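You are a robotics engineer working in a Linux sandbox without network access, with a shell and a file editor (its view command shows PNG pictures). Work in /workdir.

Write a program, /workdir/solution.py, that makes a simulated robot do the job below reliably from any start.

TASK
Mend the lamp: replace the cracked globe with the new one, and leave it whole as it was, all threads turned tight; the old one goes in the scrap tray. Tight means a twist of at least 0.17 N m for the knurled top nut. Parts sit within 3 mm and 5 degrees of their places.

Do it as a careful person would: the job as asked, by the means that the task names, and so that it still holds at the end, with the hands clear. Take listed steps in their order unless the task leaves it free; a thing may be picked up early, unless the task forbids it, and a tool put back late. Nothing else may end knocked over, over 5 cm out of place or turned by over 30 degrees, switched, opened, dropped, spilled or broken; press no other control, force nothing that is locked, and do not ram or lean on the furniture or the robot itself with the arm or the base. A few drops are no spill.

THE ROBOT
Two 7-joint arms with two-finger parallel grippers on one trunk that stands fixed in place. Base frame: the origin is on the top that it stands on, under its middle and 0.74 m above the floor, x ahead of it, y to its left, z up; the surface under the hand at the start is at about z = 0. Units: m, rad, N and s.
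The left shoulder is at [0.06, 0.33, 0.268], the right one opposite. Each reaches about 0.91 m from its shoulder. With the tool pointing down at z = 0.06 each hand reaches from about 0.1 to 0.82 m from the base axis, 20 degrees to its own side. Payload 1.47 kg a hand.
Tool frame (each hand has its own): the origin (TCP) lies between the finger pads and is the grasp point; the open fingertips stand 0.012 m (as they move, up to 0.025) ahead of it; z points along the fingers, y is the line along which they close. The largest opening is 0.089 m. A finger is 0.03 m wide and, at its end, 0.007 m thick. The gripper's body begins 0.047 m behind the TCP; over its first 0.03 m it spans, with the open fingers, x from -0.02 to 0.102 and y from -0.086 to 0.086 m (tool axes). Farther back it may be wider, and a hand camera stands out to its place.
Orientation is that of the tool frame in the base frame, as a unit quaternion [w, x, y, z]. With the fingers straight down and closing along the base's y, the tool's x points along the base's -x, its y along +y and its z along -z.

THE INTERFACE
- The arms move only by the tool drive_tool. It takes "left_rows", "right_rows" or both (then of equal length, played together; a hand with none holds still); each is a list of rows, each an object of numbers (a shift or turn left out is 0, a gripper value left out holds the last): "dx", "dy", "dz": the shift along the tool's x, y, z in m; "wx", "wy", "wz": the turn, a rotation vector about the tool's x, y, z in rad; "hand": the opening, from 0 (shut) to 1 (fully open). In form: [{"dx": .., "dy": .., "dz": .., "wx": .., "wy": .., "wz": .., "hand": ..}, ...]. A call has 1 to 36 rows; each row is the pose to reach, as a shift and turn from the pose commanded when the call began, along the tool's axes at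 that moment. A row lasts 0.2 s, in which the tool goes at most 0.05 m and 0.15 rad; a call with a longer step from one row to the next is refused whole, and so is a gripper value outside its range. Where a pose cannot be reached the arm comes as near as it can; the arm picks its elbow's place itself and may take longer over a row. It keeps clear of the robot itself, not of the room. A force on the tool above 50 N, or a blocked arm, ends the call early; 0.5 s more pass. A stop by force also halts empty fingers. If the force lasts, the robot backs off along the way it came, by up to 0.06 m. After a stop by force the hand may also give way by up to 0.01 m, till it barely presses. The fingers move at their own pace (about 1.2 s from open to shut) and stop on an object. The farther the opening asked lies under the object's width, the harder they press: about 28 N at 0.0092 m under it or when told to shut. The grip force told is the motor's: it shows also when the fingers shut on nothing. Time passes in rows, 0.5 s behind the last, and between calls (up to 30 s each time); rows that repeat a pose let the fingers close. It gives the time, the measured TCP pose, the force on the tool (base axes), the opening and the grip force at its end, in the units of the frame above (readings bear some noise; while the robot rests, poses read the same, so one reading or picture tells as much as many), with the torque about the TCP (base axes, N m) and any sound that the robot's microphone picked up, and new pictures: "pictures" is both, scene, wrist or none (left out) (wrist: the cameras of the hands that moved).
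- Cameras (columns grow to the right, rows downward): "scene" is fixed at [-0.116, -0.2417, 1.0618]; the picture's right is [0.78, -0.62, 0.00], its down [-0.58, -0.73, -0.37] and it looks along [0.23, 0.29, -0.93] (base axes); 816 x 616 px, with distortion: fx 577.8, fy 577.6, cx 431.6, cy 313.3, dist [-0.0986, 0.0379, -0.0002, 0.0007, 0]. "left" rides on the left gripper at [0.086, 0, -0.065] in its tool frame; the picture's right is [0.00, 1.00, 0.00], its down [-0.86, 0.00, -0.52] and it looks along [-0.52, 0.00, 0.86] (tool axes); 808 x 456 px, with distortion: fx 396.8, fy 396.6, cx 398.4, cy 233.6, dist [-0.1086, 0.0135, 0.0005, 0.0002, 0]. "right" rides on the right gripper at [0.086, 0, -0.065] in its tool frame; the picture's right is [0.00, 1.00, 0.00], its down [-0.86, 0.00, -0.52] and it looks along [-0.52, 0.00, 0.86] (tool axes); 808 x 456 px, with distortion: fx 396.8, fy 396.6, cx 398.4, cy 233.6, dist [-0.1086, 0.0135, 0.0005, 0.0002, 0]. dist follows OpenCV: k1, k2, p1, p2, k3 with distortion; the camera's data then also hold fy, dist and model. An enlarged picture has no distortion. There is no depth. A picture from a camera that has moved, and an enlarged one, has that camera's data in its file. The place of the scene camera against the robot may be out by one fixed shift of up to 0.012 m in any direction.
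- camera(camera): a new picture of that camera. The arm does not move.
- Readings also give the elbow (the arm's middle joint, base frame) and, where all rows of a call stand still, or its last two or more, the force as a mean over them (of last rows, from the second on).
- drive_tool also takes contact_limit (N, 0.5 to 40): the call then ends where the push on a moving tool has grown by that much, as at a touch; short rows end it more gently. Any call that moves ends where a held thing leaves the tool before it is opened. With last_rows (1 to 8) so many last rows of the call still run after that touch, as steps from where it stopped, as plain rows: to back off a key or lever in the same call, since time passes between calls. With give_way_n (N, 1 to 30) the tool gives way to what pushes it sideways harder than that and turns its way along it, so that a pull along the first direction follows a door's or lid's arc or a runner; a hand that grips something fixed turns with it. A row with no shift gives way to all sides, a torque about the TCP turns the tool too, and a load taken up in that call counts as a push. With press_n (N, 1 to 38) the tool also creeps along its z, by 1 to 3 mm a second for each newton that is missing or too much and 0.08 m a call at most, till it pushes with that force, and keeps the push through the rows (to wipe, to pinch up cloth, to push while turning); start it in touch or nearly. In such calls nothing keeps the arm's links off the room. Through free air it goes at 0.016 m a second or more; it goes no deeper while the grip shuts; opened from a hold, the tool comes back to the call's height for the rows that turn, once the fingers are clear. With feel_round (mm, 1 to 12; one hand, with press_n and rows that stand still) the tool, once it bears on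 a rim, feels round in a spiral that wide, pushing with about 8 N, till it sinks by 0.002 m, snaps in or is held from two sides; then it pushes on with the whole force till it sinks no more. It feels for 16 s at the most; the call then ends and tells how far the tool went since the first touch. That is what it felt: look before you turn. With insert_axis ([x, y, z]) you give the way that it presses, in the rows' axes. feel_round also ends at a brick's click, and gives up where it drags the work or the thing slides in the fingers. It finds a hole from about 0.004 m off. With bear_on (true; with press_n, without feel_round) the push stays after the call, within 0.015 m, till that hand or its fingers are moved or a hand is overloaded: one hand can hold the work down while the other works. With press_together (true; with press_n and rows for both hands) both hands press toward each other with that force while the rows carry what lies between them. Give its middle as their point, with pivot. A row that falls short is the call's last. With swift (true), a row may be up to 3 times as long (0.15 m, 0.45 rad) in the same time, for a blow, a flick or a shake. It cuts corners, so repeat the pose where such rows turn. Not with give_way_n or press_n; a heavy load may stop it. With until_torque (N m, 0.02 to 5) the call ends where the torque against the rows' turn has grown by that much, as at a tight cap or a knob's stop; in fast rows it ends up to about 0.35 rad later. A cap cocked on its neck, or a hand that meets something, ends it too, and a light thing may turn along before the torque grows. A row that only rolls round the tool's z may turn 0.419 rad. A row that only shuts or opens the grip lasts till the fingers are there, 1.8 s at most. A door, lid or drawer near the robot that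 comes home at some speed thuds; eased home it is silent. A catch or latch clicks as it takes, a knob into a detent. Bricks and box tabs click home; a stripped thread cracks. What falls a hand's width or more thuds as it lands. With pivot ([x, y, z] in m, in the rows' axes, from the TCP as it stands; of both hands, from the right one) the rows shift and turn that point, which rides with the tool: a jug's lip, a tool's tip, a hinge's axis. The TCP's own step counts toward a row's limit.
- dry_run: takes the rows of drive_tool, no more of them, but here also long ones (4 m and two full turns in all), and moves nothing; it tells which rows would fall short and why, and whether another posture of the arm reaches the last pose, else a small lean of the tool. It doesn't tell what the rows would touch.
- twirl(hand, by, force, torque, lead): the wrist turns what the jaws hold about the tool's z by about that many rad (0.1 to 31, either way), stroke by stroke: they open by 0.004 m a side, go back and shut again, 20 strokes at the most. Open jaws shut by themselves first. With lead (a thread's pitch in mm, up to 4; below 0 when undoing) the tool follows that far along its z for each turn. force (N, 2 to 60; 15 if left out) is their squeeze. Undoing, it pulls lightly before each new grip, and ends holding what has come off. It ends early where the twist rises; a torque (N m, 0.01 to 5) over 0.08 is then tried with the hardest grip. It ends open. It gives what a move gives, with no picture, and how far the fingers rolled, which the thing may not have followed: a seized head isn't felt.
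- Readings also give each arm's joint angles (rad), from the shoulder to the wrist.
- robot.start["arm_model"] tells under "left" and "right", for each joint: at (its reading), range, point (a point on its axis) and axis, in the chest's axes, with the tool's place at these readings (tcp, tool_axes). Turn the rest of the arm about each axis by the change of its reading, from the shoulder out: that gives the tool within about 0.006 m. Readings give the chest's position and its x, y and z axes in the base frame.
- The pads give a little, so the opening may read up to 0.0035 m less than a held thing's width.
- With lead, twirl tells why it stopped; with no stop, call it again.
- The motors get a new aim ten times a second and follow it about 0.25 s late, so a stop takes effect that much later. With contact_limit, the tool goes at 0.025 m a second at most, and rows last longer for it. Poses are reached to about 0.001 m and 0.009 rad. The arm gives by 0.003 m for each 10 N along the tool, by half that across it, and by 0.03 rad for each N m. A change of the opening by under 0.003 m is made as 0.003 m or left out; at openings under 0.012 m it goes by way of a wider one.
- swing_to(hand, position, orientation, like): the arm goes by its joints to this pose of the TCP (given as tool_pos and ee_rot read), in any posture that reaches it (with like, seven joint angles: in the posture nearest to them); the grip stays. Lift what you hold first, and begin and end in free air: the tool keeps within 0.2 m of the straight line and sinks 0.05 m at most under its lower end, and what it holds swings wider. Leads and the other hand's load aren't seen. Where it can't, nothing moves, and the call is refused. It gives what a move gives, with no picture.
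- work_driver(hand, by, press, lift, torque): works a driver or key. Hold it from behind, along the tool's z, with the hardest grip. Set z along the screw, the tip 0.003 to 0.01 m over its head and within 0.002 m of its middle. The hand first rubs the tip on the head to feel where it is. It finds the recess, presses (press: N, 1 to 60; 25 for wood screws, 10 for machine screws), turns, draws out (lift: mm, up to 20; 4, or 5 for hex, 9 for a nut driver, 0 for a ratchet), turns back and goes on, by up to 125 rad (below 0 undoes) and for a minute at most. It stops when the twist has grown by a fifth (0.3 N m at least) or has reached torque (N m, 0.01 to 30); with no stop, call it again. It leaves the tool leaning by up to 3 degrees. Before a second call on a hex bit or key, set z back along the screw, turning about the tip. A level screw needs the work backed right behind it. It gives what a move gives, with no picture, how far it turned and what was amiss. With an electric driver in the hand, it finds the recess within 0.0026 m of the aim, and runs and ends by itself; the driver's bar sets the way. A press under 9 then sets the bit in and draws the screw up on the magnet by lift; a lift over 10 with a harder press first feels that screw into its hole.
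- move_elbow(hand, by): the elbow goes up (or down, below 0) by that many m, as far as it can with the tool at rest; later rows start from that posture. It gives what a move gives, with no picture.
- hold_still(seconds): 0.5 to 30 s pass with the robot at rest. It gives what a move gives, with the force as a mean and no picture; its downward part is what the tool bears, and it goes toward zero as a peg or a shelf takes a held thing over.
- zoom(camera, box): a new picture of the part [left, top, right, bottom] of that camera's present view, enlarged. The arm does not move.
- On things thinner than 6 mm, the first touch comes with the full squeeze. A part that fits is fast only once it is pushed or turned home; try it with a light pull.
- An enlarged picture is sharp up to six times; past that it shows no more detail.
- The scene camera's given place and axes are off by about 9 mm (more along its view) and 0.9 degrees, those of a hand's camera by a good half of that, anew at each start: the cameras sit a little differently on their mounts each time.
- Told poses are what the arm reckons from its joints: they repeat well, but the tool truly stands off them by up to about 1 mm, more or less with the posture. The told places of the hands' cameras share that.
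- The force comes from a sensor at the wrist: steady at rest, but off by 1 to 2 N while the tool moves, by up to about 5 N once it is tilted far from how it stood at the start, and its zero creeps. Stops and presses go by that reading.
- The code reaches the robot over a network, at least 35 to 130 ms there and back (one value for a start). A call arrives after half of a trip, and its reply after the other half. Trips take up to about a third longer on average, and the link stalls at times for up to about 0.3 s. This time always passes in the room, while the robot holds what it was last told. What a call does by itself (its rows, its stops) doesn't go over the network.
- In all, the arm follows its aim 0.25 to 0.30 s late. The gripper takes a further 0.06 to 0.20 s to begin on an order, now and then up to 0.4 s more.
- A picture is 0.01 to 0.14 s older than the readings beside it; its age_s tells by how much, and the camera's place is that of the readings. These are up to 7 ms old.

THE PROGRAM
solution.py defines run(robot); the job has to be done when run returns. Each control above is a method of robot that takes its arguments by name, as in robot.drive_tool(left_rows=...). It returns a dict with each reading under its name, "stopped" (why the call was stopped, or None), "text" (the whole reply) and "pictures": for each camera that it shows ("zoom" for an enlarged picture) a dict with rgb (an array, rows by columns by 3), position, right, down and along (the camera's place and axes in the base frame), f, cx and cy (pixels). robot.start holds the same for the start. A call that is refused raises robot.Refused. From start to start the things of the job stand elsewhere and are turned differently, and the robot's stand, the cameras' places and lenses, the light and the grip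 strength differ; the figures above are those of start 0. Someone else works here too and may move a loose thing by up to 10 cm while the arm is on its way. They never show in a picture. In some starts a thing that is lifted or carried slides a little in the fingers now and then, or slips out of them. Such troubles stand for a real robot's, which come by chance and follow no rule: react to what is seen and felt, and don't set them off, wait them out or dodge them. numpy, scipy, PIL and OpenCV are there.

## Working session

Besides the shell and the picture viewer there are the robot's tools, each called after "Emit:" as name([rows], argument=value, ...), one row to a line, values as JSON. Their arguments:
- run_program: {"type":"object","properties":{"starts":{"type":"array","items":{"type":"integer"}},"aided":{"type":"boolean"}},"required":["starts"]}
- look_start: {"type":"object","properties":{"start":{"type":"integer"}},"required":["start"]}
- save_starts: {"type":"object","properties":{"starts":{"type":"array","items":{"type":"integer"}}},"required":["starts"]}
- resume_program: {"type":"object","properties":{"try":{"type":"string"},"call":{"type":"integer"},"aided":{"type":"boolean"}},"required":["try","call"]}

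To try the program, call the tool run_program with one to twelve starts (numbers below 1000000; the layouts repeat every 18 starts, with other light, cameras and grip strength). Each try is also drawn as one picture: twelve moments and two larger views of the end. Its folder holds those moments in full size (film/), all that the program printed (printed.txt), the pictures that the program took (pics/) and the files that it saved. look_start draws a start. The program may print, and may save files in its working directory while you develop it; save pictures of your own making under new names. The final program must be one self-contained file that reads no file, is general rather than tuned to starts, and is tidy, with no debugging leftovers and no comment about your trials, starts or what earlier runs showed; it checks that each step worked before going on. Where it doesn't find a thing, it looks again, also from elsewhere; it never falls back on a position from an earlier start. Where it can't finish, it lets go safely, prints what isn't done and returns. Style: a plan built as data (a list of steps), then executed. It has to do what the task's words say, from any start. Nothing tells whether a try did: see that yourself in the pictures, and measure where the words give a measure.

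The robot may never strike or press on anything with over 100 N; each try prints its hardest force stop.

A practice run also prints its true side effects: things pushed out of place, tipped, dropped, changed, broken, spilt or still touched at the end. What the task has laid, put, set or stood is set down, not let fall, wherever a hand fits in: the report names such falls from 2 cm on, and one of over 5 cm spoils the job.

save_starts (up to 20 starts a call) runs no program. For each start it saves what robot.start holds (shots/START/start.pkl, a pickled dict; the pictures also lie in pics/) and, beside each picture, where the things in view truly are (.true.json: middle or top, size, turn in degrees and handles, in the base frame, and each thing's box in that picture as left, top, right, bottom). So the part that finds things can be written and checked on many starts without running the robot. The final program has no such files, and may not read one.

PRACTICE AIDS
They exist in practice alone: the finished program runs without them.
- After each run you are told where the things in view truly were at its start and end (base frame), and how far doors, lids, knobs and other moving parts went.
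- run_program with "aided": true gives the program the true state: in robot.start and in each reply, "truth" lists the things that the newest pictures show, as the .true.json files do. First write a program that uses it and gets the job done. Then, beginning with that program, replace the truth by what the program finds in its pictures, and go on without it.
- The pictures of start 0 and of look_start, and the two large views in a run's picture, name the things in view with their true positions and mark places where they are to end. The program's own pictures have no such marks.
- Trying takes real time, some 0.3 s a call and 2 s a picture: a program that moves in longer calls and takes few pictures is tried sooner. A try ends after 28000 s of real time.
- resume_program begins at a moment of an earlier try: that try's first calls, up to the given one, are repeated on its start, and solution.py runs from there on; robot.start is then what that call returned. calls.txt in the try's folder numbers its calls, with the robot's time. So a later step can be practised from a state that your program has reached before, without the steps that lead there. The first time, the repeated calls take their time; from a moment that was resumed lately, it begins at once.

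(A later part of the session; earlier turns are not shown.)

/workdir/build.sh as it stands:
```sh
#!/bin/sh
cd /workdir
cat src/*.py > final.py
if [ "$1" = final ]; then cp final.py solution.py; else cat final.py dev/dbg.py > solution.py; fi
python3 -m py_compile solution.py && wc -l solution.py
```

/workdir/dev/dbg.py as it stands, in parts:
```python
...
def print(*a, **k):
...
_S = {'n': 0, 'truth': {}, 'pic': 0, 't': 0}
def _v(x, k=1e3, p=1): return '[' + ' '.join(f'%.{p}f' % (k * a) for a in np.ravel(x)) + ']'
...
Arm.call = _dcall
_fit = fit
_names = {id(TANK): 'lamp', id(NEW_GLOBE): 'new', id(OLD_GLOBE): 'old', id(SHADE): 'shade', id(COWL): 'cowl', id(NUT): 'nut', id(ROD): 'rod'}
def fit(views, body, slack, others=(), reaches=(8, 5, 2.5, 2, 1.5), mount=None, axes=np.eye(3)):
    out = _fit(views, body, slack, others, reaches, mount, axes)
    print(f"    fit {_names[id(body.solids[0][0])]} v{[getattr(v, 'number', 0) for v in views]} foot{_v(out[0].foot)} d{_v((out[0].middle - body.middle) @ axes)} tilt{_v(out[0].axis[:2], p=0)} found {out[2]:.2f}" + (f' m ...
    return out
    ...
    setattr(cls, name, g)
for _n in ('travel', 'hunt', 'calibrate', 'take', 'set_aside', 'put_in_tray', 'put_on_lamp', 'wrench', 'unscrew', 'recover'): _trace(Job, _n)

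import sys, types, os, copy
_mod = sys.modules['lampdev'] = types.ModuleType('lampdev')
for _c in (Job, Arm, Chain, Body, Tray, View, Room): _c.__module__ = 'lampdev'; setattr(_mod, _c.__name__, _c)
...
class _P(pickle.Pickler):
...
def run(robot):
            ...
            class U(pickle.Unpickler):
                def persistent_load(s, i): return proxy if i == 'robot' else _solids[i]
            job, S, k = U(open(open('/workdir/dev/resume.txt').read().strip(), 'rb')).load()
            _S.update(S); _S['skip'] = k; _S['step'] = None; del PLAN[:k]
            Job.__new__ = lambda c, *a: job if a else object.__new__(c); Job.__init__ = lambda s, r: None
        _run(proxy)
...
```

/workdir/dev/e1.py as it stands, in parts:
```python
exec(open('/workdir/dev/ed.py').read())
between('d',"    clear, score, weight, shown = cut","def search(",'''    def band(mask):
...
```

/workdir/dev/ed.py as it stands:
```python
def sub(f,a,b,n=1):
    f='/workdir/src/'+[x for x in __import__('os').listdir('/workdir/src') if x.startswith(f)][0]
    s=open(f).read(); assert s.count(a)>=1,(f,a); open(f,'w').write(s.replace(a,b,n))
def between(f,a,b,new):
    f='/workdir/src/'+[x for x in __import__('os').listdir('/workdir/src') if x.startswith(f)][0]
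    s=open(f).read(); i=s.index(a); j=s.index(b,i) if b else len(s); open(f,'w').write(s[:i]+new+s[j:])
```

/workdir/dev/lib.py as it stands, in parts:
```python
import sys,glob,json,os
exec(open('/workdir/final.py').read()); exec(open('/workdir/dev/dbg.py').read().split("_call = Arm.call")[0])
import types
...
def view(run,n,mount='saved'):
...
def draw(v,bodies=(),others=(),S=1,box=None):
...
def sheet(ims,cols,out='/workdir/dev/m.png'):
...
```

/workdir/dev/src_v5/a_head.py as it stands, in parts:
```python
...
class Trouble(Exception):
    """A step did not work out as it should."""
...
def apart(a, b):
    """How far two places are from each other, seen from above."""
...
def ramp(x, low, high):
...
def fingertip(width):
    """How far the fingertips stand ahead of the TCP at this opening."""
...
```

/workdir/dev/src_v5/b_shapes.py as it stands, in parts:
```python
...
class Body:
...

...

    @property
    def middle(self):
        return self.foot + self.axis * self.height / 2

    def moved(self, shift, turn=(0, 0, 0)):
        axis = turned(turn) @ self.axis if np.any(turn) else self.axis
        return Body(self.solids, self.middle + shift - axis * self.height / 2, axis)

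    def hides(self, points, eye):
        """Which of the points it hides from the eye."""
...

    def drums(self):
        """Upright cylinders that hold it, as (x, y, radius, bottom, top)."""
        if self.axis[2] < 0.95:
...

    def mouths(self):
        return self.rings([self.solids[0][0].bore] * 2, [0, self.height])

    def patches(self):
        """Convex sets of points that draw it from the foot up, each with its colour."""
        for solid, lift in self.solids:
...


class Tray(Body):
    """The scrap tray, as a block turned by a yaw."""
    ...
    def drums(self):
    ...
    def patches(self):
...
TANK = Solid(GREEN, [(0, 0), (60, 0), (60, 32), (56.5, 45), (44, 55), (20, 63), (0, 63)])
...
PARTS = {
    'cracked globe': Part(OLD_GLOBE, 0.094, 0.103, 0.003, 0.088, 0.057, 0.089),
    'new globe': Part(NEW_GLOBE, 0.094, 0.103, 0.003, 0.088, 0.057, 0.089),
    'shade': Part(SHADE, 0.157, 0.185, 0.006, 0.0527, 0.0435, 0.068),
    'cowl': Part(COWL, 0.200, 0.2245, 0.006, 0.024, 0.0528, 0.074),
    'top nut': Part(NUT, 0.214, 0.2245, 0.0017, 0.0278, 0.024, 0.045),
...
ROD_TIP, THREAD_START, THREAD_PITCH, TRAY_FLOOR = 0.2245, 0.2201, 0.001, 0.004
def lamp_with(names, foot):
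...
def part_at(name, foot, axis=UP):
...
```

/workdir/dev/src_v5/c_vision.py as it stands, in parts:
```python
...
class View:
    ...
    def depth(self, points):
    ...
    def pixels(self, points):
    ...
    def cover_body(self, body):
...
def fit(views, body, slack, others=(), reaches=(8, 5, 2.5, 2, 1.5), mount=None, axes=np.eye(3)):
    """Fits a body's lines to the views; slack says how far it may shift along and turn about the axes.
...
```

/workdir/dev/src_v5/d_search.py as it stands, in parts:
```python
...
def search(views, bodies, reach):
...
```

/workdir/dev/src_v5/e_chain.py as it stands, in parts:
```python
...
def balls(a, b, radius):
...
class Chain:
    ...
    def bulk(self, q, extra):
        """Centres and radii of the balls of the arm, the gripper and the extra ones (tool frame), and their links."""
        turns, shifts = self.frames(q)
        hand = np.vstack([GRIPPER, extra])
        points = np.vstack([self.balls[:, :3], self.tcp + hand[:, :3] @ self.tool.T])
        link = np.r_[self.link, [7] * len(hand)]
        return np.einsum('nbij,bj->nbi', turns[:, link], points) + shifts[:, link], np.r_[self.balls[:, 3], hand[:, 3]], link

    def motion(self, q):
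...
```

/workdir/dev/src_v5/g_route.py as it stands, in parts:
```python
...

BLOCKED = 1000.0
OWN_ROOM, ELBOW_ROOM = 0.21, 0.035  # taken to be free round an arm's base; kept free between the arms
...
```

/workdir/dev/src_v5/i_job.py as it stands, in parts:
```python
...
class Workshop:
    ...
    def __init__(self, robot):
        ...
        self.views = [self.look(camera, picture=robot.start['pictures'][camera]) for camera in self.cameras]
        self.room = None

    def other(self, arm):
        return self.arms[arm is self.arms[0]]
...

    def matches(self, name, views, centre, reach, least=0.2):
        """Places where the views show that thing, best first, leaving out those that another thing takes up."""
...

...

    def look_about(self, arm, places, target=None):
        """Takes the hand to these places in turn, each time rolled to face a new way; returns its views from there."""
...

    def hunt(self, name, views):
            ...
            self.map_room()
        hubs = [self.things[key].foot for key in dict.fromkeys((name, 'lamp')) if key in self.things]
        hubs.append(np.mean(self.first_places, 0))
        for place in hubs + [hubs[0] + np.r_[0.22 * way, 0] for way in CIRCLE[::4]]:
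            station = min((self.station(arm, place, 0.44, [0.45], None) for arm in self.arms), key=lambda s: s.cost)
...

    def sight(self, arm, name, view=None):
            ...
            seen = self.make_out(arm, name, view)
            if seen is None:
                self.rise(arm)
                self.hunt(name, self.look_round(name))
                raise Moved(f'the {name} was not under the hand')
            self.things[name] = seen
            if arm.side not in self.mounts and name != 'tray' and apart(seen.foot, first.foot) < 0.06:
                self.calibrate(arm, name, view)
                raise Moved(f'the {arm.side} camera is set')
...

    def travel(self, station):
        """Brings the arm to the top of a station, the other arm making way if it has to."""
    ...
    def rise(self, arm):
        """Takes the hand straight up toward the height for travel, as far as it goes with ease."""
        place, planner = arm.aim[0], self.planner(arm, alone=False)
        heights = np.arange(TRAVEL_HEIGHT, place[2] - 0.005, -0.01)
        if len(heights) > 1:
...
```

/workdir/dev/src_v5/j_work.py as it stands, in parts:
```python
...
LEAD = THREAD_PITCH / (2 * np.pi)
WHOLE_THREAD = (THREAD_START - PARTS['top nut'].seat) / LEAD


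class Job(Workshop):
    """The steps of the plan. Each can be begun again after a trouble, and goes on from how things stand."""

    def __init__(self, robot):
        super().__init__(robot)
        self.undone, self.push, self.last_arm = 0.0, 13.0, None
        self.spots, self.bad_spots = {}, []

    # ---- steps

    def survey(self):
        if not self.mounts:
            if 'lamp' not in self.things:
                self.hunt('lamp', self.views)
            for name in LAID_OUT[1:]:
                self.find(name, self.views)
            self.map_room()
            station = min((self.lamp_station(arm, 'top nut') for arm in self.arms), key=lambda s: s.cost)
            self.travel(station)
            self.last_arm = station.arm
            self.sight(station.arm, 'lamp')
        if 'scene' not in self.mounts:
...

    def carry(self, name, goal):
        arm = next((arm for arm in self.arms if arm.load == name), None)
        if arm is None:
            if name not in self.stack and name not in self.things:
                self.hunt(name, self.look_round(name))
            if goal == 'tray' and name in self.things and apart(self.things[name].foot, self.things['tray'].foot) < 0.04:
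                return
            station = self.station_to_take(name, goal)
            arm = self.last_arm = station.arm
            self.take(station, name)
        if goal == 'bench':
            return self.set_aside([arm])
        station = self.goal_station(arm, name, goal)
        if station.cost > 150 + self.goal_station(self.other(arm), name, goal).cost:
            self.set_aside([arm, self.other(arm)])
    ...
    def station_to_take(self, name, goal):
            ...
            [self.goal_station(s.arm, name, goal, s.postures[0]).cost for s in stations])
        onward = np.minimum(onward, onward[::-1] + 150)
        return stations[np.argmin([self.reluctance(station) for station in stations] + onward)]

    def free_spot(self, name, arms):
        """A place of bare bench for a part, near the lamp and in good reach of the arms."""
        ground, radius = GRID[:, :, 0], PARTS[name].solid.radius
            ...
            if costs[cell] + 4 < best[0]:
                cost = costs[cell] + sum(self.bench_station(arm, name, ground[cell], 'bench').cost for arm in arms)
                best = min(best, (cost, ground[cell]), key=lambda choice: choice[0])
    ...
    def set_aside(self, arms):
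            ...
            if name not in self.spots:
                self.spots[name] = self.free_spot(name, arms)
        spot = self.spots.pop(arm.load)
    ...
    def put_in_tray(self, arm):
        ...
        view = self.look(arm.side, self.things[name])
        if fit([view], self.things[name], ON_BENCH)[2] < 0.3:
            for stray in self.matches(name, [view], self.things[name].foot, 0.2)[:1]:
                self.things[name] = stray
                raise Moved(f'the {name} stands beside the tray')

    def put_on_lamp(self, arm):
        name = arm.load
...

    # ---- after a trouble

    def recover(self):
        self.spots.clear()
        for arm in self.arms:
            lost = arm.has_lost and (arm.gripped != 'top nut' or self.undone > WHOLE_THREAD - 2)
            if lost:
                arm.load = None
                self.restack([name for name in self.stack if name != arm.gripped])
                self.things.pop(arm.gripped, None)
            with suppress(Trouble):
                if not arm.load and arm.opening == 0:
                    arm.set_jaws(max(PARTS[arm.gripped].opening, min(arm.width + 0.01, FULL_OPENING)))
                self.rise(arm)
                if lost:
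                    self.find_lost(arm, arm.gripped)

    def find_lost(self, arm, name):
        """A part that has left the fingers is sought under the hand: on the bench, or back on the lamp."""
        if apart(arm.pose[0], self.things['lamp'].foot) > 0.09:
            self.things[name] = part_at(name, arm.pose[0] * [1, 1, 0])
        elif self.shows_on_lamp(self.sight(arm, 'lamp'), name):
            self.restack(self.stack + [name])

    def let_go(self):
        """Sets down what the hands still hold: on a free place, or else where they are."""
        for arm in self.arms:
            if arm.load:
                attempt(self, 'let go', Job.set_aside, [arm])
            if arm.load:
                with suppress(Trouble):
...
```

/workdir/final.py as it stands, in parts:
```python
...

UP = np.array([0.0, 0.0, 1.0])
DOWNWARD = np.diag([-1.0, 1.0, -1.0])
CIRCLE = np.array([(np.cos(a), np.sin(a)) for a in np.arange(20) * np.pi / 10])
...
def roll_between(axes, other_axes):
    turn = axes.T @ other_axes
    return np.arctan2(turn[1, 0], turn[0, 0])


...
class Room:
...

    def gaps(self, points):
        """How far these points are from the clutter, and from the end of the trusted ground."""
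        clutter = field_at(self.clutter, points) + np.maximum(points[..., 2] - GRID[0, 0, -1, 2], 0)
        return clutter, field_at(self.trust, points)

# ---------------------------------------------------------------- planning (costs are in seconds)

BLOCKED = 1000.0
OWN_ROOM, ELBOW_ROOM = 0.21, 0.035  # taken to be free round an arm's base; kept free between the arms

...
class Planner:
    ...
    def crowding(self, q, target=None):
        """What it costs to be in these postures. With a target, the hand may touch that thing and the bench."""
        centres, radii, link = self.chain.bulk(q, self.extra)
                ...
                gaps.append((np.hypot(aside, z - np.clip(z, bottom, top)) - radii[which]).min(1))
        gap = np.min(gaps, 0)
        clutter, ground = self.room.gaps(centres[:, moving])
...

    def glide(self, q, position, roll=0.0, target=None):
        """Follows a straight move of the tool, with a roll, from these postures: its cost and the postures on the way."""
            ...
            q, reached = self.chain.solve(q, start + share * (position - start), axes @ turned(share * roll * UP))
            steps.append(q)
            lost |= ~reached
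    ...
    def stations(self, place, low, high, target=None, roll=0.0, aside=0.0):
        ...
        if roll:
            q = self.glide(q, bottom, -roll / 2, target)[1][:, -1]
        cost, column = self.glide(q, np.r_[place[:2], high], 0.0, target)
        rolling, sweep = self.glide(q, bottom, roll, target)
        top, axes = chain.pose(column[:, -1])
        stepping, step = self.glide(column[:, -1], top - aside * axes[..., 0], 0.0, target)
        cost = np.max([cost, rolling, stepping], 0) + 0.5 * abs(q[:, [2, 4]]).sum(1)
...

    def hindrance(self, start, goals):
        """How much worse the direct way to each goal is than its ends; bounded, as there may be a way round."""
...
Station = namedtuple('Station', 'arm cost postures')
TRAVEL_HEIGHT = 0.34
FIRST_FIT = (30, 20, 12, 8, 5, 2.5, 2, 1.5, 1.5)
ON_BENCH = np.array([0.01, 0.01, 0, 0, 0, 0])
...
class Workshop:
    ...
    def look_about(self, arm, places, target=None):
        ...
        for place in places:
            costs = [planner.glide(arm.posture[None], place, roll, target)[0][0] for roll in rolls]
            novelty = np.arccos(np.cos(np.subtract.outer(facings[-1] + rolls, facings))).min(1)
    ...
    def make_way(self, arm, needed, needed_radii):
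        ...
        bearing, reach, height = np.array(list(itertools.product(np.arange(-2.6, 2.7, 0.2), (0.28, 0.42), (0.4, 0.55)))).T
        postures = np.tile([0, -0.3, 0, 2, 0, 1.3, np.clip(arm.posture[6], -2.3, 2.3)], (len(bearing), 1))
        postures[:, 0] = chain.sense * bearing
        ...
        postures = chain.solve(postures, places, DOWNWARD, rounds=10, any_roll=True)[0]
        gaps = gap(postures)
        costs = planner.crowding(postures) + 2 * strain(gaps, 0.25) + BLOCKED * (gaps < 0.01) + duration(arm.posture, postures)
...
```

```bash
cd /workdir && cat > dev/t71.py <<'E'
exec(open('/workdir/dev/lib.py').read())
ims=[]
for n in (12,13,14):
    v=view('043_start1018',n); u=v.pixels(np.array([.077,-.257,.01])).astype(int); print(v.d['camera'],u,v.depth(np.array([.077,-.257,.01])))
    ims.append(cv2.resize(draw(v),None,fx=.7,fy=.7))
    if 30<u[0]<800 and 30<u[1]<440: ims.append(draw(v,S=6,box=(u[0]-30,u[1]-30,u[0]+30,u[1]+30)))
sheet(ims,3)
E
python3 dev/t71.py; grep -l zoom runs/*/calls.txt | head -3; ls dev | head -100
```

```text
scene [517 617] 0.7684704962584136
left [648 121] 0.38954734793233875
right [ 384 -230] 0.3063068967409266
a.py
ba0.py
caps.py
col.py
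cols.pkl
dbg.py
e1.py
ed.py
ex1.py
ex2.py
ex3.py
ex4.py
ex5.py
ex6.py
ex7.py
ex8.py
exp1.py
exp10.py
exp2.py
exp3.py
exp4.py
exp5.py
exp6.py
exp7.py
exp8.py
exp9.py
expc.py
expd.py
flt.py
hull.pkl
hull.py
hull2.py
hull3.py
hull_f.py
k1.py
k2.py
lg.py
lib.py
log.sh
m.png
m2.png
mont.py
n1.py
n2.py
n3.py
o1.txt
o2.txt
prof.py
rect.py
resume.txt
sheet0.png
sheet1.png
sheet2.png
sim.py
slides.py
src_v1
src_v2
src_v3
src_v4
src_v5
summ.py
summ2.py
t1.py
t10.py
t11.py
t12.py
t13.py
t2.py
t3.py
t4.py
t5.py
t6.py
t63.py
t64.py
t65.py
t66.py
t67.py
t68.py
t69.py
t7.py
t70.py
t71.py
t8.py
t9.py
t_on.py
tw.py
vt.py
w1.py
w2.py
wall.py
xl.py
yaw.py
```

View /workdir/dev/m.png

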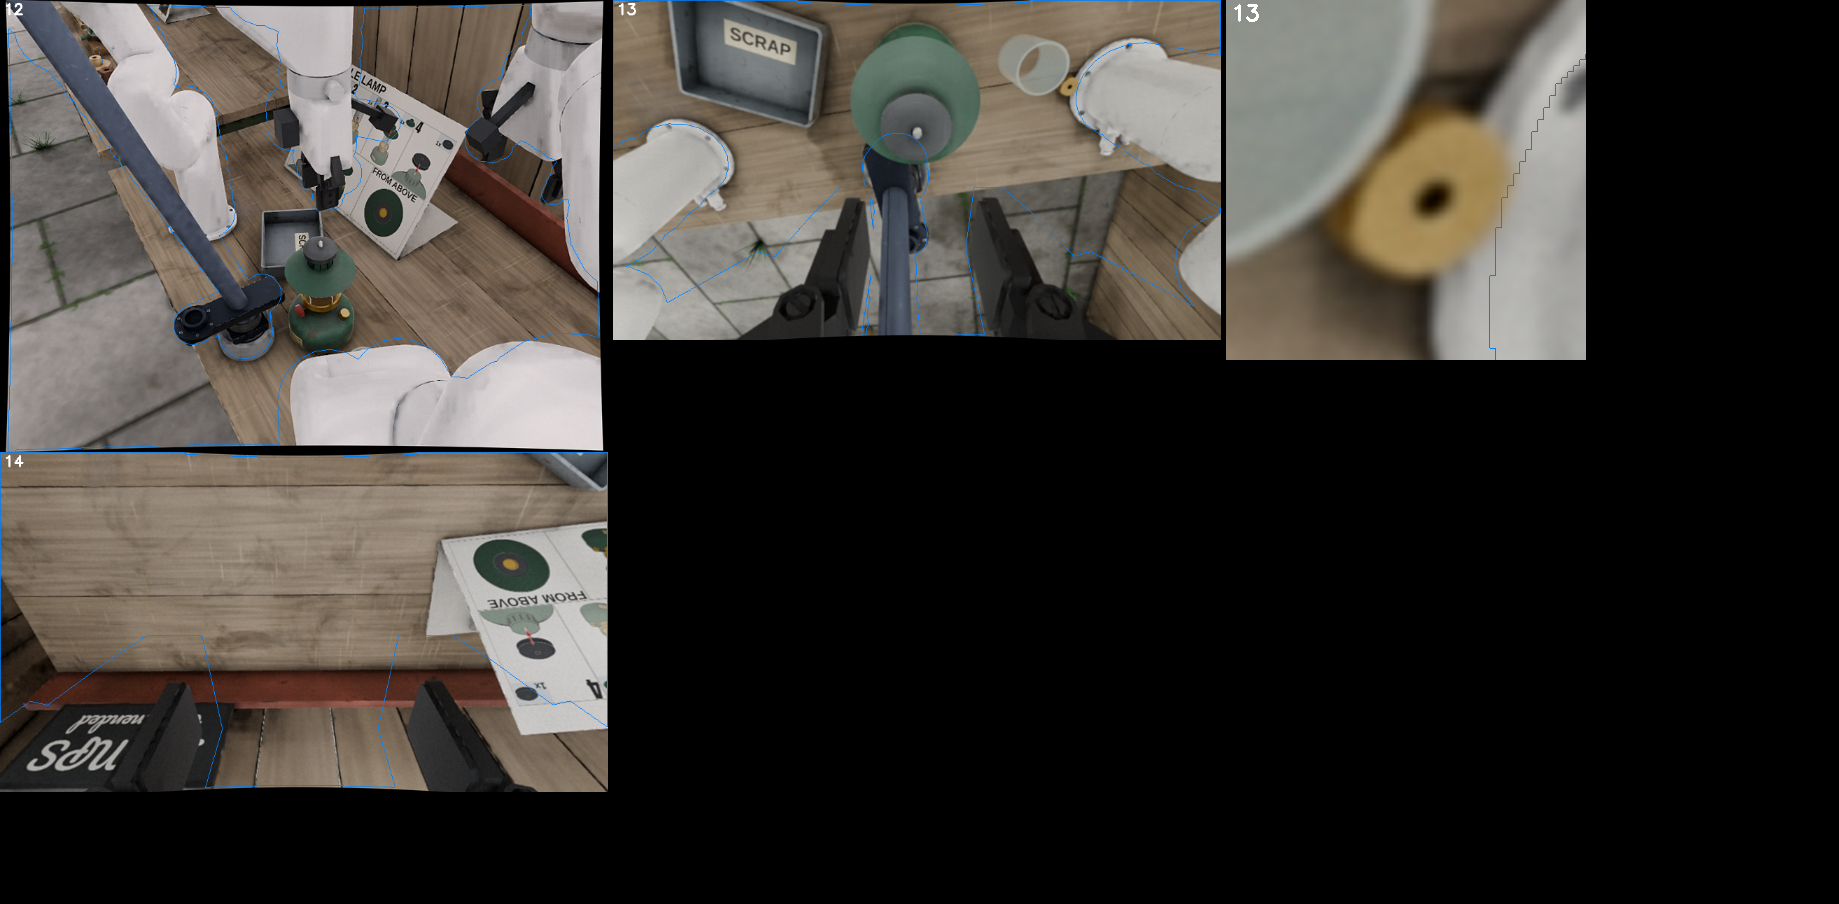

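```bash
cd /workdir && cat > dev/e72.py <<'E'
exec(open('/workdir/dev/ed.py').read())
# ---- head
sub('a', '''UP = np.array([0.0, 0.0, 1.0])
''', '''SIDEWAYS, UP = np.eye(3)[1:]
''')
sub('a', '''    turn = axes.T @ other_axes
    return np.arctan2(turn[1, 0], turn[0, 0])
''', '''    turn = np.swapaxes(axes, -1, -2) @ other_axes
    return np.arctan2(turn[..., 1, 0], turn[..., 0, 0])


def wrapped(angle):
    return (angle + np.pi) % (2 * np.pi) - np.pi


def facing(headings, slants):
    """The axes of a hand that points down, is turned to each heading and then leans about its closing line."""
    return turned(np.outer(headings, UP)) @ DOWNWARD @ turned(np.outer(slants, SIDEWAYS))
''')
# ---- shapes
between('b', '    def drums(self):\n        """Upright', '    def mouths', '''    def gaps(self, points):
        """How far the points are from the cylinders that hold its solids."""
        along = (points - self.foot) @ self.axis
        aside = np.linalg.norm(points - self.foot - along[..., None] * self.axis, axis=-1)
        return np.min([np.hypot(np.maximum(aside - solid.radius, 0), along - np.clip(along, lift, lift + solid.height))
                       for solid, lift in self.solids], 0)

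''')
between('b', '    def drums(self):\n        return', '    def patches(self):\n        corners', '''    def beyond(self, points):
        """How far the points lie outside its walls, seen from above."""
        return (abs((points - self.foot) @ turned(self.yaw * UP))[..., :2] - (0.082, 0.062)).max(-1)

    def gaps(self, points):
        return np.hypot(np.maximum(abs(self.beyond(points)) - 0.003, 0), np.maximum(points[..., 2] - self.height, 0))

''')
s=open('/workdir/src/b_shapes.py').read()
s+='''

def part_lying(name, place, tilt, heading):
    """The part as it rests on a place, with its axis tilted from upright toward a heading."""
    solid, axis = PARTS[name].solid, turned(heading * UP) @ turned(tilt * SIDEWAYS) @ UP
    lift = np.max(solid.r * np.sin(tilt) - solid.z * np.cos(tilt))
    return part_at(name, place + lift * UP - axis * [1, 1, 0] * solid.height / 2, axis)
'''
open('/workdir/src/b_shapes.py','w').write(s)
# ---- chain
sub('e', '''        """Centres and radii of the balls of the arm, the gripper and the extra ones (tool frame), and their links."""
''', '''        """Centres, radii and links of the balls of the arm, the gripper (link 7) and the extra ones (tool frame, link 8)."""
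''')
sub('e', '''        link = np.r_[self.link, [7] * len(hand)]
        return np.einsum('nbij,bj->nbi', turns[:, link], points) + shifts[:, link], np.r_[self.balls[:, 3], hand[:, 3]], link
''', '''        link = np.r_[self.link, [7] * len(GRIPPER), [8] * len(extra)]
        centres = np.einsum('nbij,bj->nbi', turns[:, np.minimum(link, 7)], points) + shifts[:, np.minimum(link, 7)]
        return centres, np.r_[self.balls[:, 3], hand[:, 3]], link
''')
s=open('/workdir/src/e_chain.py').read()
s+='''
    def upright(self, places, swivel=0.0):
        """Plain postures that point the tool down at these places, with the elbow up and swivelled that far."""
        q = np.tile([0, -0.3, swivel, 2, 0, 1.3, 0], (len(places), 1))
        q[:, 0] = self.sense * np.arctan2(*(places - self.base).T[1::-1]) - swivel
        return self.solve(q, places, DOWNWARD, rounds=12, any_roll=True)[0]
'''
open('/workdir/src/e_chain.py','w').write(s)
# ---- route
sub('g', '''OWN_ROOM, ELBOW_ROOM''', '''TRAVEL_HEIGHT, SLANT_HEIGHT = 0.34, 0.29
OWN_ROOM, ELBOW_ROOM''')
sub('i', '''TRAVEL_HEIGHT = 0.34
''', '')
between('g', '        """What it costs to be in these', '        gap = np.min(gaps, 0)', '''        """What it costs to be in these postures. With a target, the hand may touch that thing, its fingers the bench."""
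        centres, radii, link = self.chain.bulk(q, self.extra)
        moving, wary = link >= 2, (link >= 2) & ((link < 8) | (target is None))
        fixed, yielding = (ball_gap(centres[:, moving], radii[moving], x[:, :3], x[:, 3]) for x in (self.fixed, self.yielding))
        gaps = [fixed, (centres[:, wary, 2] - radii[wary]).min(1)]
        for outer, inner in ((link >= 7, link <= 3), ((link == 5) | (link == 6), link <= 2)):
            gaps.append(ball_gap(centres[:, outer], radii[outer], centres[:, inner], radii[inner]))
        for name, thing in self.things.items():
            which = moving & (link < 7) if name == target else moving
            gaps.append((thing.gaps(centres[:, which]) - radii[which]).min(1))
''')
between('g', '    def glide(', '            steps.append(q)', '''    def glide(self, q, position, turn=0 * UP, target=None):
        """Follows a straight move of the tool, with a turn, from these postures: its cost and the postures on the way."""
        start, axes = self.chain.pose(q)
        count = int(np.ceil(max(np.linalg.norm(position - start, axis=1).max() / 0.06, abs(turn).max() / 0.5, 1)))
        steps, lost = [q], np.zeros(len(q), bool)
        for share in np.arange(1, count + 1) / count:
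            q, reached = self.chain.solve(q, start + share * (position - start), axes @ turned(share * turn))
''')
sub('g', 'self.glide(q, bottom, -roll / 2, target)', 'self.glide(q, bottom, -roll / 2 * UP, target)')
sub('g', 'self.glide(q, np.r_[place[:2], high], 0.0, target)', 'self.glide(q, np.r_[place[:2], high], target=target)')
sub('g', 'self.glide(q, bottom, roll, target)', 'self.glide(q, bottom, roll * UP, target)')
sub('g', 'top - aside * axes[..., 0], 0.0, target)', 'top - aside * axes[..., 0], target=target)')
sub('g', '''    def hindrance(''', '''    def slanted_stations(self, positions, headings, slants, target, swivel):
        """Ways to these poses: the hand comes over each with its heading, leans there by its slant and goes straight down."""
        chain, tops, axes = self.chain, positions * [1, 1, 0] + SLANT_HEIGHT * UP, facing(headings, 0 * slants)
        q = chain.upright(tops, swivel)
        q[:, 6] = wrapped(q[:, 6] + np.sign(chain.axes[6] @ chain.tool[:, 2]) * roll_between(chain.pose(q)[1], axes))
        q, reached = chain.solve(q, tops, axes)
        leaning, turn = self.glide(q, tops, np.outer(slants, SIDEWAYS), target)
        lowering, column = self.glide(turn[:, -1], positions, target=target)
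        return np.maximum(leaning, lowering) + BLOCKED * ~reached + abs(swivel), np.concatenate([turn, column], 1)

    def hindrance(''')
sub('i', 'planner.glide(arm.posture[None], place, roll, target)', 'planner.glide(arm.posture[None], place, roll * UP, target)')
between('i', '        postures = np.tile([0, -0.3', '        gaps = gap(postures)', '''        postures = chain.upright(chain.base + np.c_[reach * np.cos(bearing), reach * np.sin(bearing), height])
        postures[:, 6] = np.clip(arm.posture[6], -2.3, 2.3)
''')
E
python3 dev/e72.py && ./build.sh && python3 - <<'E'
import pickle,numpy as np
exec(open('/workdir/final.py').read())
s=pickle.load(open('/workdir/shots/0/start.pkl','rb'))
for side in ('left','right'):
    c=Chain(s,side); print(side,c.sense,c.axes[6]@c.tool[:,2])
    for sw in (-.8,0,.8):
        P=np.array([[.4,0,.29],[.2,.1,.29],[.6,-.2,.29]]); q=c.upright(P,sw); print(sw,q.round(2).tolist(),np.linalg.norm(c.pose(q)[0]-P,axis=1).round(3))
E
grep -n "zoom" dev/ex*.py | head
```

```text
1748 solution.py
left -1.0 -1.0000003399999422
-0.8 [[1.61, -0.03, -0.83, 1.88, -0.02, 1.28, -0.02], [1.67, -0.84, -0.44, 2.47, -0.33, 1.47, 0.35], [1.03, 0.89, -0.66, 0.78, 0.52, 1.61, -0.48]] [0.  0.  0.1]
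0 [[0.77, -0.02, 0.0, 1.88, -0.0, 1.28, 0.0], [1.02, -0.74, 0.0, 2.48, 0.0, 1.4, 0.0], [0.78, 0.9, 0.0, 0.62, -0.0, 1.6, 0.0]] [0.    0.    0.082]
0.8 [[-0.07, -0.03, 0.83, 1.88, 0.02, 1.28, 0.02], [0.38, -0.84, 0.45, 2.47, 0.33, 1.47, -0.35], [0.53, 0.89, 0.67, 0.78, -0.53, 1.61, 0.48]] [0.    0.    0.101]
right 1.0 1.0000003249999472
-0.8 [[1.61, -0.03, -0.83, 1.88, -0.02, 1.28, -0.02], [2.07, -0.13, -0.77, 1.96, -0.09, 1.27, 0.05], [1.0, 0.41, -0.96, 1.51, 0.34, 1.39, -0.31]] [0. 0. 0.]
0 [[0.77, -0.02, -0.0, 1.88, 0.0, 1.28, -0.0], [1.26, -0.09, -0.0, 1.96, 0.0, 1.27, -0.0], [0.24, 0.27, 0.0, 1.52, 0.0, 1.35, -0.0]] [0. 0. 0.]
0.8 [[-0.07, -0.03, 0.83, 1.88, 0.02, 1.28, 0.02], [0.44, -0.13, 0.77, 1.96, 0.09, 1.27, -0.05], [-0.52, 0.41, 0.96, 1.51, -0.34, 1.39, 0.31]] [0. 0. 0.]
```

```bash
cd /workdir && cat > dev/e73.py <<'E'
exec(open('/workdir/dev/ed.py').read())
# ---- workshop
sub('i', '''        self.room = None

''', '''        self.room, self.astray, self.mirages = None, {}, []

''')
between('i', '    def matches(', '    def look_about(', '''    def rivals(self, name):
        """The things that take up places where that one cannot be; a part gone astray may lie in the tray."""
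        return [thing for other, thing in self.things.items() if other != name and not (other == 'tray' and name in self.astray)]

    def matches(self, name, views, centre, reach, least=0.2):
        """Places where the views show that thing, best first."""
        centre = centre * [1, 1, 0]
        if name == 'tray':
            bodies = [Tray(centre, yaw) for yaw in np.linspace(0, np.pi, 4 if reach > 0.3 else 10, endpoint=False)]
        else:
            bodies = [lamp_with(self.stack, centre) if name == 'lamp' else part_at(name, centre)]
        if name in self.astray:
            bodies += [part_lying(name, centre, np.pi / 2, heading) for heading in np.arange(4) * np.pi / 4]
        taken = [thing for thing in self.rivals(name) if thing.radius >= TANK.radius]
        return [body for score, body in search(views, bodies, reach) if score > least
                and all(apart(body.middle, other.foot) > 0.6 * other.radius + 0.7 * body.radius for other in taken)
                and all(apart(body.middle, mirage) > 0.035 for mirage in self.mirages)]

    def find(self, name, views):
        """Searches the whole bench for a thing, a lost part first where it was lost; tells whether the views show it.
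        The room was mapped while the lamp was whole, so a part that seems to lie in clutter is only a picture."""
        for centre, reach in [(self.astray.get(name), 0.2)] * (name in self.astray) + [(np.array([0.3, 0, 0]), 0.75)]:
            for body in self.matches(name, views, centre, reach, 0.3):
                if name not in self.astray or self.room.may_lie(body.middle):
                    self.things[name] = body
                    return True
        return False

    def mask_rivals(self, name, views):
        for view, thing in itertools.product(views, self.rivals(name)):
            view.cover_body(thing)
        return views

    def look_round(self, name, arm=None):
        """New views from all cameras, and all round that arm's hand, with the other things masked."""
        views = [self.look(camera) for camera in ('scene', 'left', 'right')]
        return self.mask_rivals(name, views + (self.look_about(arm, [arm.aim[0]] * 2) if arm else []))

''')
sub('i', '''        hubs = [self.things[key].foot for key in dict.fromkeys((name, 'lamp')) if key in self.things]
        hubs.append(np.mean(self.first_places, 0))
''', '''        hubs = [self.things[key].foot for key in dict.fromkeys((name, 'lamp')) if key in self.things]
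        hubs = [self.astray.get(name)] * (name in self.astray) + hubs + [np.mean(self.first_places, 0)]
''')
sub('i', '''            if seen is None:
                self.rise(arm)
                self.hunt(name, self.look_round(name))
''', '''            if seen is None:
                self.rise(arm)
                if name in PARTS:
                    self.astray[name] = thought.foot
                else:
                    self.hunt(name, self.look_round(name))
''')
sub('i', '''    def travel(self, station):''', '''    def slanted_station(self, arm, positions, headings, slants, penalties, target=None, extra=None):
        """The best way for an arm to come to any one of these poses."""
        planner, best = self.planner(arm, extra=extra), Station(arm, np.inf, None)
        for swivel in (0.0, -0.8, 0.8):
            costs, postures = planner.slanted_stations(positions, headings, slants, target, swivel)
            costs += penalties + duration(arm.posture, postures[:, 0])
            if costs.min() < best.cost:
                best = Station(arm, costs.min(), postures[costs.argmin()])
        return best

    def travel(self, station):''')
sub('i', '''        """Takes the hand straight up toward the height for travel, as far as it goes with ease."""
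        place, planner = arm.aim[0], self.planner(arm, alone=False)
''', '''        """Takes the hand straight up toward the height for travel, as far as it goes with ease, and rights it."""
        (place, axes), planner = arm.aim, self.planner(arm, alone=False)
''')
s=open('/workdir/src/i_job.py').read()
s+='''        if axes[2, 2] > -0.98:
            arm.drive(arm.aim[0], facing([np.arctan2(-axes[0, 1], axes[1, 1])], [0])[0])
'''
open('/workdir/src/i_job.py','w').write(s)
sub('f', '''    def gaps(self, points):''', '''    def may_lie(self, place):
        """Whether a part could have come to lie there: not in clutter, nor far beyond the trusted ground."""
        clutter, ground = self.gaps(place[None])
        return clutter[0] > -0.01 and ground[0] > -0.2

    def gaps(self, points):''')
# ---- job
sub('j', '''WHOLE_THREAD = (THREAD_START - PARTS['top nut'].seat) / LEAD
''', '''WHOLE_THREAD = (THREAD_START - PARTS['top nut'].seat) / LEAD
HEADINGS = np.arange(12) * np.pi / 6
SLANTS = np.array([-0.6, -0.3, 0.0, 0.3, 0.6, 0.97])  # from the first to the last, a held part makes a quarter turn
REST_POSES = [(0, 0), (np.pi, 0), *itertools.product(np.radians([45, 90, 130]), HEADINGS)]


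def next_rest(axis):
    """For a part held with this axis (tool frame): the slant that lays it down nearest to upright, and its tilt then."""
    for tilt in np.array([0, 1, -1, 2]) * np.pi / 2:
        slant = wrapped(tilt - np.arctan2(-axis[0], -axis[2]))
        if SLANTS[0] - 0.15 < slant < SLANTS[-1] + 0.15:
            return np.clip(slant, SLANTS[0], SLANTS[-1]), tilt


def pinch_places(name, body, axes):
    """Where the TCP goes for hands with these axes to nip a part by their tips, with no corner of a finger too low."""
    across, along, tip = axes[..., 0], axes[..., 2], fingertip(PARTS[name].width)
    level = PARTS[name].grip - tip
    tips = body.foot + level * body.axis + 0.004 * (body.axis + along)
    lowest = body.bottom + (level if body.axis[2] > 0.98 else 0.002)
    excess = np.maximum(lowest + 0.015 * abs(across[:, 2:]) - tips[:, 2:], 0)
    slide = np.minimum(excess / np.maximum(abs(across[:, 2:]), 1e-3), 0.011) * np.sign(across[:, 2:])
    return tips + slide * across + (excess - slide * across[:, 2:]) * UP - tip * along
''')
sub('b', '''    def moved(self, shift, turn=(0, 0, 0)):
        axis =''', '''    @property
    def bottom(self):
        solid = self.solids[0][0]
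        return self.foot[2] + np.min(solid.z * self.axis[2] - solid.r * np.linalg.norm(self.axis[:2]))

    def moved(self, shift, turn=(0, 0, 0)):
        axis =''')
between('b', '    solid, axis = PARTS[name].solid, turned(heading', None, '''    body = part_at(name, place).moved(0, turned(heading * UP) @ SIDEWAYS * tilt)
    return body.moved((place[2] - body.bottom) * UP)
''')
between('j', '    def carry(self', '        if goal == \'bench\':\n            return self.set_aside', '''    def carry(self, name, goal):
        if name in self.astray and self.retrieve(name, goal):
            return
        arm = next((arm for arm in self.arms if arm.load == name), None)
        if arm is None:
            station = self.station_to_take(name, goal)
            if station.cost > AWKWARD and name not in self.stack:
                self.astray[name] = self.things[name].foot
                raise Moved(f'the {name} stands where an upright hand cannot take it')
            arm = self.last_arm = station.arm
            self.take(station, name)
''')
sub('j', 'station.cost > 150 + self', 'station.cost > AWKWARD + self')
sub('j', 'onward[::-1] + 150)', 'onward[::-1] + AWKWARD)')
sub('g', 'BLOCKED = 1000.0', 'AWKWARD, BLOCKED = 150.0, 1000.0')
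sub('j', '''    def free_spot(self, name, arms):
        """A place of bare bench for a part, near the lamp and in good reach of the arms."""''', '''    def free_spot(self, name, arms, station_at):
        """A place of bare bench for a part, near the lamp, where the arms have good stations."""''')
sub('j', "sum(self.bench_station(arm, name, ground[cell], 'bench').cost for arm in arms)", "sum(station_at(arm, ground[cell]).cost for arm in arms)")
sub('j', "self.free_spot(name, arms)", "self.free_spot(name, arms, lambda arm, spot: self.bench_station(arm, name, spot, 'bench'))")
between('j', '''        if fit([view], self.things[name], ON_BENCH)[2] < 0.3:''', '    def put_on_lamp', '''        if fit([view], self.things[name], ON_BENCH)[2] < 0.3:
            self.astray[name] = self.things[name].foot
            raise Moved(f'the {name} does not show in the tray')

''')
sub('j', '''    # ---- after a trouble
''', '''    # ---- a part gone astray

    def retrieve(self, name, goal):
        """Brings a part back to stand upright in good reach; tells whether it is at its goal already."""
        laid = False
        for _ in range(6):
            arm = next((arm for arm in self.arms if arm.load == name), None)
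            if arm is None:
                body = self.locate(name)
                scrapped = goal == 'tray' and self.things['tray'].beyond(body.middle) < -0.01
                if scrapped or body.axis[2] > 0.98 and self.station_to_take(name, goal).cost < AWKWARD / 2:
                    self.things[name] = body if scrapped else part_at(name, body.foot)
                    del self.astray[name]
                    return scrapped or laid and goal == 'bench'
                arm = self.pinch(name)
            self.lay_down(arm)
            laid = True
        raise Trouble(f'the {name} does not come to stand upright')

    def locate(self, name):
        """Finds where a part lies and how; places that only look like it are passed over."""
        self.mirages = []
        for _ in range(8):
            if name not in self.things:
                self.hunt(name, self.look_round(name))
            place = self.things[name].middle * [1, 1, 0]
            views = self.mask_rivals(name, self.look_closely(place))
            for body in self.matches(name, views, place, 0.15)[:1]:
                self.things[name], floor = body, TRAY_FLOOR * (self.things['tray'].beyond(body.middle) < 0)
                if apart(body.middle, place) > 0.04:
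                    break
                body, _, found = max((fit(views, part_lying(name, np.r_[body.middle[:2], floor], *pose),
                                          [0.01, 0.01, 0.002, 0.15, 0.15, 0.3], (), FIRST_FIT) for pose in REST_POSES),
                                     key=lambda result: result[2])
                if found > 0.4:
                    self.things[name], self.mirages = body, []
                    return body
            else:
                self.mirages.append(self.things.pop(name).middle)
        raise Trouble(f'the {name} was not found')

    def look_closely(self, place):
        """Enlarged views of a place from three sides."""
        backs = facing(HEADINGS, 0 * HEADINGS)[..., 0]
        positions, views = place + SLANT_HEIGHT * UP + 0.127 * backs, []
        penalties = np.array([40.0 * self.things['lamp'].hides(place[None], place + 0.355 * UP + 0.213 * back)[0] for back in backs])
        for _ in range(3):
            station = min((self.slanted_station(arm, positions, HEADINGS, 0 * HEADINGS, penalties + 40 * (arm.side not in self.mounts))
                           for arm in self.arms), key=lambda s: s.cost)
            arm = station.arm
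            if views and station.cost > AWKWARD:
                break
            if arm.side not in self.mounts:
                self.travel(self.lamp_station(arm, 'top nut'))
                self.sight(arm, 'lamp')
            self.travel(station)
            x, y = (self.robot.start['pictures'][arm.side][key] for key in ('cx', 'cy'))
            reply = self.robot.zoom(camera=arm.side, box=[int(x - 135), int(y - 90), int(x + 135), int(y + 90)])
            views.append(self.look(arm.side, picture=reply['pictures']['zoom']))
            penalties += 25 * ramp(backs @ arm.aim[1][:, 0], -0.3, 1)
        return views

    def lean_down(self, station, beyond, force):
        """Goes to a slanted station and feels its way down; returns how far above its end the hand stops."""
        arm = station.arm
        (position,), (axes,) = arm.chain.pose(station.postures[-1:])
        self.travel(station)
        arm.drive(np.r_[position[:2], SLANT_HEIGHT], axes)
        arm.rise_to(position[2] + 0.06)
        arm.rise_to(position[2] - beyond, step=0.003, contact_limit=force)
        return arm.pose[0][2] - position[2]

    def pinch(self, name):
        """Takes a part at the slant from which it can be laid down nearest to upright; returns the arm."""
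        body, opening = self.things[name], PARTS[name].width + 0.016
        turns = HEADINGS if abs(body.axis[2]) > 0.98 else HEADINGS[::6]
        headings, slants = np.array(list(itertools.product(np.arctan2(body.axis[1], body.axis[0]) + turns, SLANTS))).T
        axes = facing(headings, slants)
        penalties = [20 * abs(next_rest(axis)[1]) for axis in body.axis @ axes] + 8 * abs(slants)
        station = min((self.slanted_station(arm, pinch_places(name, body, axes), headings, slants, penalties, name,
                                            finger_balls(opening)) for arm in self.arms), key=lambda s: s.cost)
        arm = self.last_arm = station.arm
        arm.opening = opening
        if self.lean_down(station, 0.0, 5) > 0.003:
            arm.shunned.append(station.postures[-1])
            raise Trouble(f'the fingers met something on their way round the {name}')
        arm.shut_on(name)
        position, axes = arm.pose
        arm.hold(name, self.things.pop(name).moved(axes[:, 1] * (axes[:, 1] @ (position - body.middle))))
        self.rise(arm)
        return arm

    def station_to_lay(self, arm, spot):
        """Laid on its side, a part is to point where the hand has room to lean when it takes it again."""
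        slant, tilt = next_rest(arm.held.axis)
        slants, onward = np.full(len(HEADINGS), slant), 0
        axes = facing(HEADINGS, slants)
        bottom = part_at(arm.load, axes[0] @ arm.held.foot, axes[0] @ arm.held.axis).bottom
        positions = spot - axes @ arm.held.middle * [1, 1, 0] - bottom * UP
        if tilt:
            onward = self.planner(arm).slanted_stations(positions, HEADINGS + np.pi * (tilt > 0), 0 * slants + SLANTS[0], 'bench', 0.0)[0]
        return self.slanted_station(arm, positions, HEADINGS, slants, np.minimum(onward, 100), 'bench')

    def lay_down(self, arm):
        name = arm.load
        spot = self.free_spot(name, [arm], self.station_to_lay)
        self.bad_spots.append(spot)
        if self.lean_down(self.station_to_lay(arm, spot), 0.003, 3) > 0.016:
            raise Trouble(f'the {name} does not come to lie where it should')
        self.things[name], self.astray[name], arm.load = arm.holding, spot, None
        arm.set_jaws(PARTS[name].width + 0.016)
        self.rise(arm)

    # ---- after a trouble
''')
between('j', '    def recover(self):', '    def let_go', '''    def recover(self):
        self.spots.clear()
        for arm in self.arms:
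            name = arm.gripped
            lost = arm.has_lost and (name != 'top nut' or self.undone > WHOLE_THREAD - 2)
            if lost:
                arm.load, self.astray[name] = None, arm.pose[0] * [1, 1, 0]
                self.restack([other for other in self.stack if other != name])
                self.things.pop(name, None)
            with suppress(Trouble):
                if not arm.load and arm.opening == 0:
                    arm.set_jaws(max(PARTS[name].opening, min(arm.width + 0.01, FULL_OPENING)))
                self.rise(arm)
                if lost:
                    self.find_lost(arm, name)

    def find_lost(self, arm, name):
        """A part that has left the fingers is first sought under the hand: on the bench, or back on the lamp."""
        if apart(self.astray[name], self.things['lamp'].foot) > 0.09:
            self.things[name] = part_at(name, self.astray[name])
        elif self.shows_on_lamp(self.sight(arm, 'lamp'), name):
            self.restack(self.stack + [name])
            del self.astray[name]

''')
sub('j', '''                attempt(self, 'let go', Job.set_aside, [arm])
''', '''                attempt(self, 'let go', *((Job.lay_down, arm) if arm.load in self.astray else (Job.set_aside, [arm])))
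''')
E
python3 dev/e73.py && ./build.sh && grep -n "LAID_OUT" src/*
```

```text
1919 solution.py
src/i_job.py:7:LAID_OUT = ('lamp', 'tray', 'new globe')
src/j_work.py:48:            for name in LAID_OUT[1:]:
src/j_work.py:57:        for name in LAID_OUT[1:]:
```

```bash
cd /workdir && cat > dev/e74.py <<'E'
exec(open('/workdir/dev/ed.py').read())
between('j', "            x, y = (self.robot.start['pictures']", "            penalties += 25", '''            reply = self.robot.zoom(camera=arm.side, box=MIDDLE_THIRD)
            views.append(self.look(arm.side, picture=reply['pictures']['zoom']))
''')
sub('j', "HEADINGS = ", "MIDDLE_THIRD = [269, 138, 539, 318]  # of a hand camera's picture\nHEADINGS = ")
s=open('/workdir/dev/dbg.py').read()
s=s.replace("""            job, S, k = U(open(open('/workdir/dev/resume.txt').read().strip(), 'rb')).load()
""","""            first, *hook = open('/workdir/dev/resume.txt').read().strip().split('\\n')
            job, S, k = U(open(first, 'rb')).load()
            for key, value in dict(astray={}, mirages=[]).items(): job.__dict__.setdefault(key, value)
            job.readings.update(robot.start); _S['job'] = None
""").replace("""            Job.__new__ = lambda""","""            exec('\\n'.join(hook), globals(), dict(job=job, robot=robot))
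            Job.__new__ = lambda""")
s=s.replace("'unscrew', 'recover')","'unscrew', 'recover', 'retrieve', 'locate', 'pinch', 'lay_down')")
s=s.replace("""    print(f"    fit {_names""","""    if sys._getframe(1).f_code.co_name == '<genexpr>':
        _H.append(out)
        if len(_H) == len(REST_POSES):
            print(f"    poses {_names[id(body.solids[0][0])]} v{[getattr(v, 'number', 0) for v in views]}", *[f'{f:.2f}@{_v(b.middle, p=0)}t{np.degrees(np.arccos(np.clip(b.axis[2], -1, 1))):.0f}h{np.degrees(np.arctan2(b.axis[1], b.axis[0])):.0f}' for b, _, f in sorted(_H, key=lambda r: -r[2])[:6]]); _H.clear()
        return out
    print(f"    fit {_names""").replace("_fit = fit\n","_fit = fit; _H = []\nimport sys\n")
s=s.replace("_mod = sys.modules['lampdev']","if os.path.exists('/workdir/dev/inject.py'): exec(open('/workdir/dev/inject.py').read())\n_mod = sys.modules['lampdev']")
open('/workdir/dev/dbg.py','w').write(s)
E
python3 dev/e74.py; ls runs/043_start1047/state*; sed -n 172,176p runs/043_start1047/calls.txt | cut -c1-200
cat > dev/resume.txt <<E
$(ls /workdir/runs/043_start1047/state_3_*)
_S['n']=174
for a in job.arms: a.aim, a.opening = a.pose, a.width
job.restack(['cracked globe','shade']); job.astray['cowl']=job.arms[0].pose[0]*[1,1,0]; job.find_lost(job.arms[0],'cowl')
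del PLAN[1:]
E
./build.sh; head -30 runs/043_start1047/printed.txt
```

```text
runs/043_start1047/state_1_call9.pkl
runs/043_start1047/state_2_call44.pkl
runs/043_start1047/state_3_call157.pkl
172 294.2 s drive_tool
173 317.4 s swing_to
174 319.2 s drive_tool
175 324.5 s swing_to
176 324.6 s camera
1930 solution.py
find the lamp, the scrap tray and the new globe: the lamp stands elsewhere
find the lamp, the scrap tray and the new globe: the left camera is set
set the cowl aside: the left arm fell short
set the cowl aside: the cowl is not in the fingers
set the cowl aside: the cowl stands elsewhere
set the cowl aside: the place is out of reach
set the cowl aside: the place is out of reach
set the cowl aside: the place is out of reach
set the cowl aside: the place is out of reach
set the cowl aside: the place is out of reach
set the cowl aside: the place is out of reach
set the cowl aside: the place is out of reach
Not done: set the cowl aside; set the shade aside; put the cracked globe in the scrap tray; fit the new globe; put the shade back; put the cowl back; start the top nut on its thread; run the top nut down; turn the top nut tight; take the hands clear and look the lamp over
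real 723 cpu 96 sim 324.5 pics 17 MB 348
```

Emit:
resume_program(try="043_start1047", call=174, aided=true)

```text
start 1047: the program ran to its end; ended at 482 s after 76 calls; force stops 0; side effects: none; picture: runs/044_start1047/film.png
truly, at the start (base frame, m): new globe middle [0.225, -0.158, 0.04], turned 179.0 degrees; lamp shade middle [0.13, -0.05, 0.179], turned -90.0 degrees; vent cowl middle [0.13, -0.05, 0.207], turned -90.0 degrees; knurled top nut middle [0.13, -0.05, 0.224], turned -90.0 degrees; cracked globe middle [0.13, -0.05, 0.134], turned -90.0 degrees; lamp leaflet middle [0.394, 0.146, 0.133], turned -89.0 degrees
truly, at the end (base frame, m): new globe middle [0.225, -0.158, 0.04], turned 179.0 degrees; lamp shade middle [0.131, -0.05, 0.179], turned -88.0 degrees; vent cowl middle [0.185, 0.02, 0.007], turned -54.0 degrees; knurled top nut middle [0.306, -0.211, 0.01], turned -84.0 degrees; cracked globe middle [0.131, -0.05, 0.134], turned -88.0 degrees; scrap tray top [0.138, 0.143, 0.004], turned -70.0 degrees; lamp tank middle [0.131, -0.05, 0.112], turned -88.0 degrees; scrap tray middle [0.138, 0.143, 0.02], turned -70.0 degrees; lamp leaflet middle [0.395, 0.146, 0.133], turned -88.0 degrees
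set the cowl aside: the place is out of reach
set the cowl aside: the place is out of reach
set the cowl aside: the place is out of reach
set the cowl aside: the place is out of reach
set the cowl aside: the place is out of reach
set the cowl aside: the place is out of reach
set the cowl aside: the place is out of reach
set the cowl aside: the place is out of reach
set the cowl aside: the place is out of reach
set the cowl aside: the place is out of reach
Not done: set the cowl aside
real 268 cpu 76 sim 482.2 pics 46 MB 264
```

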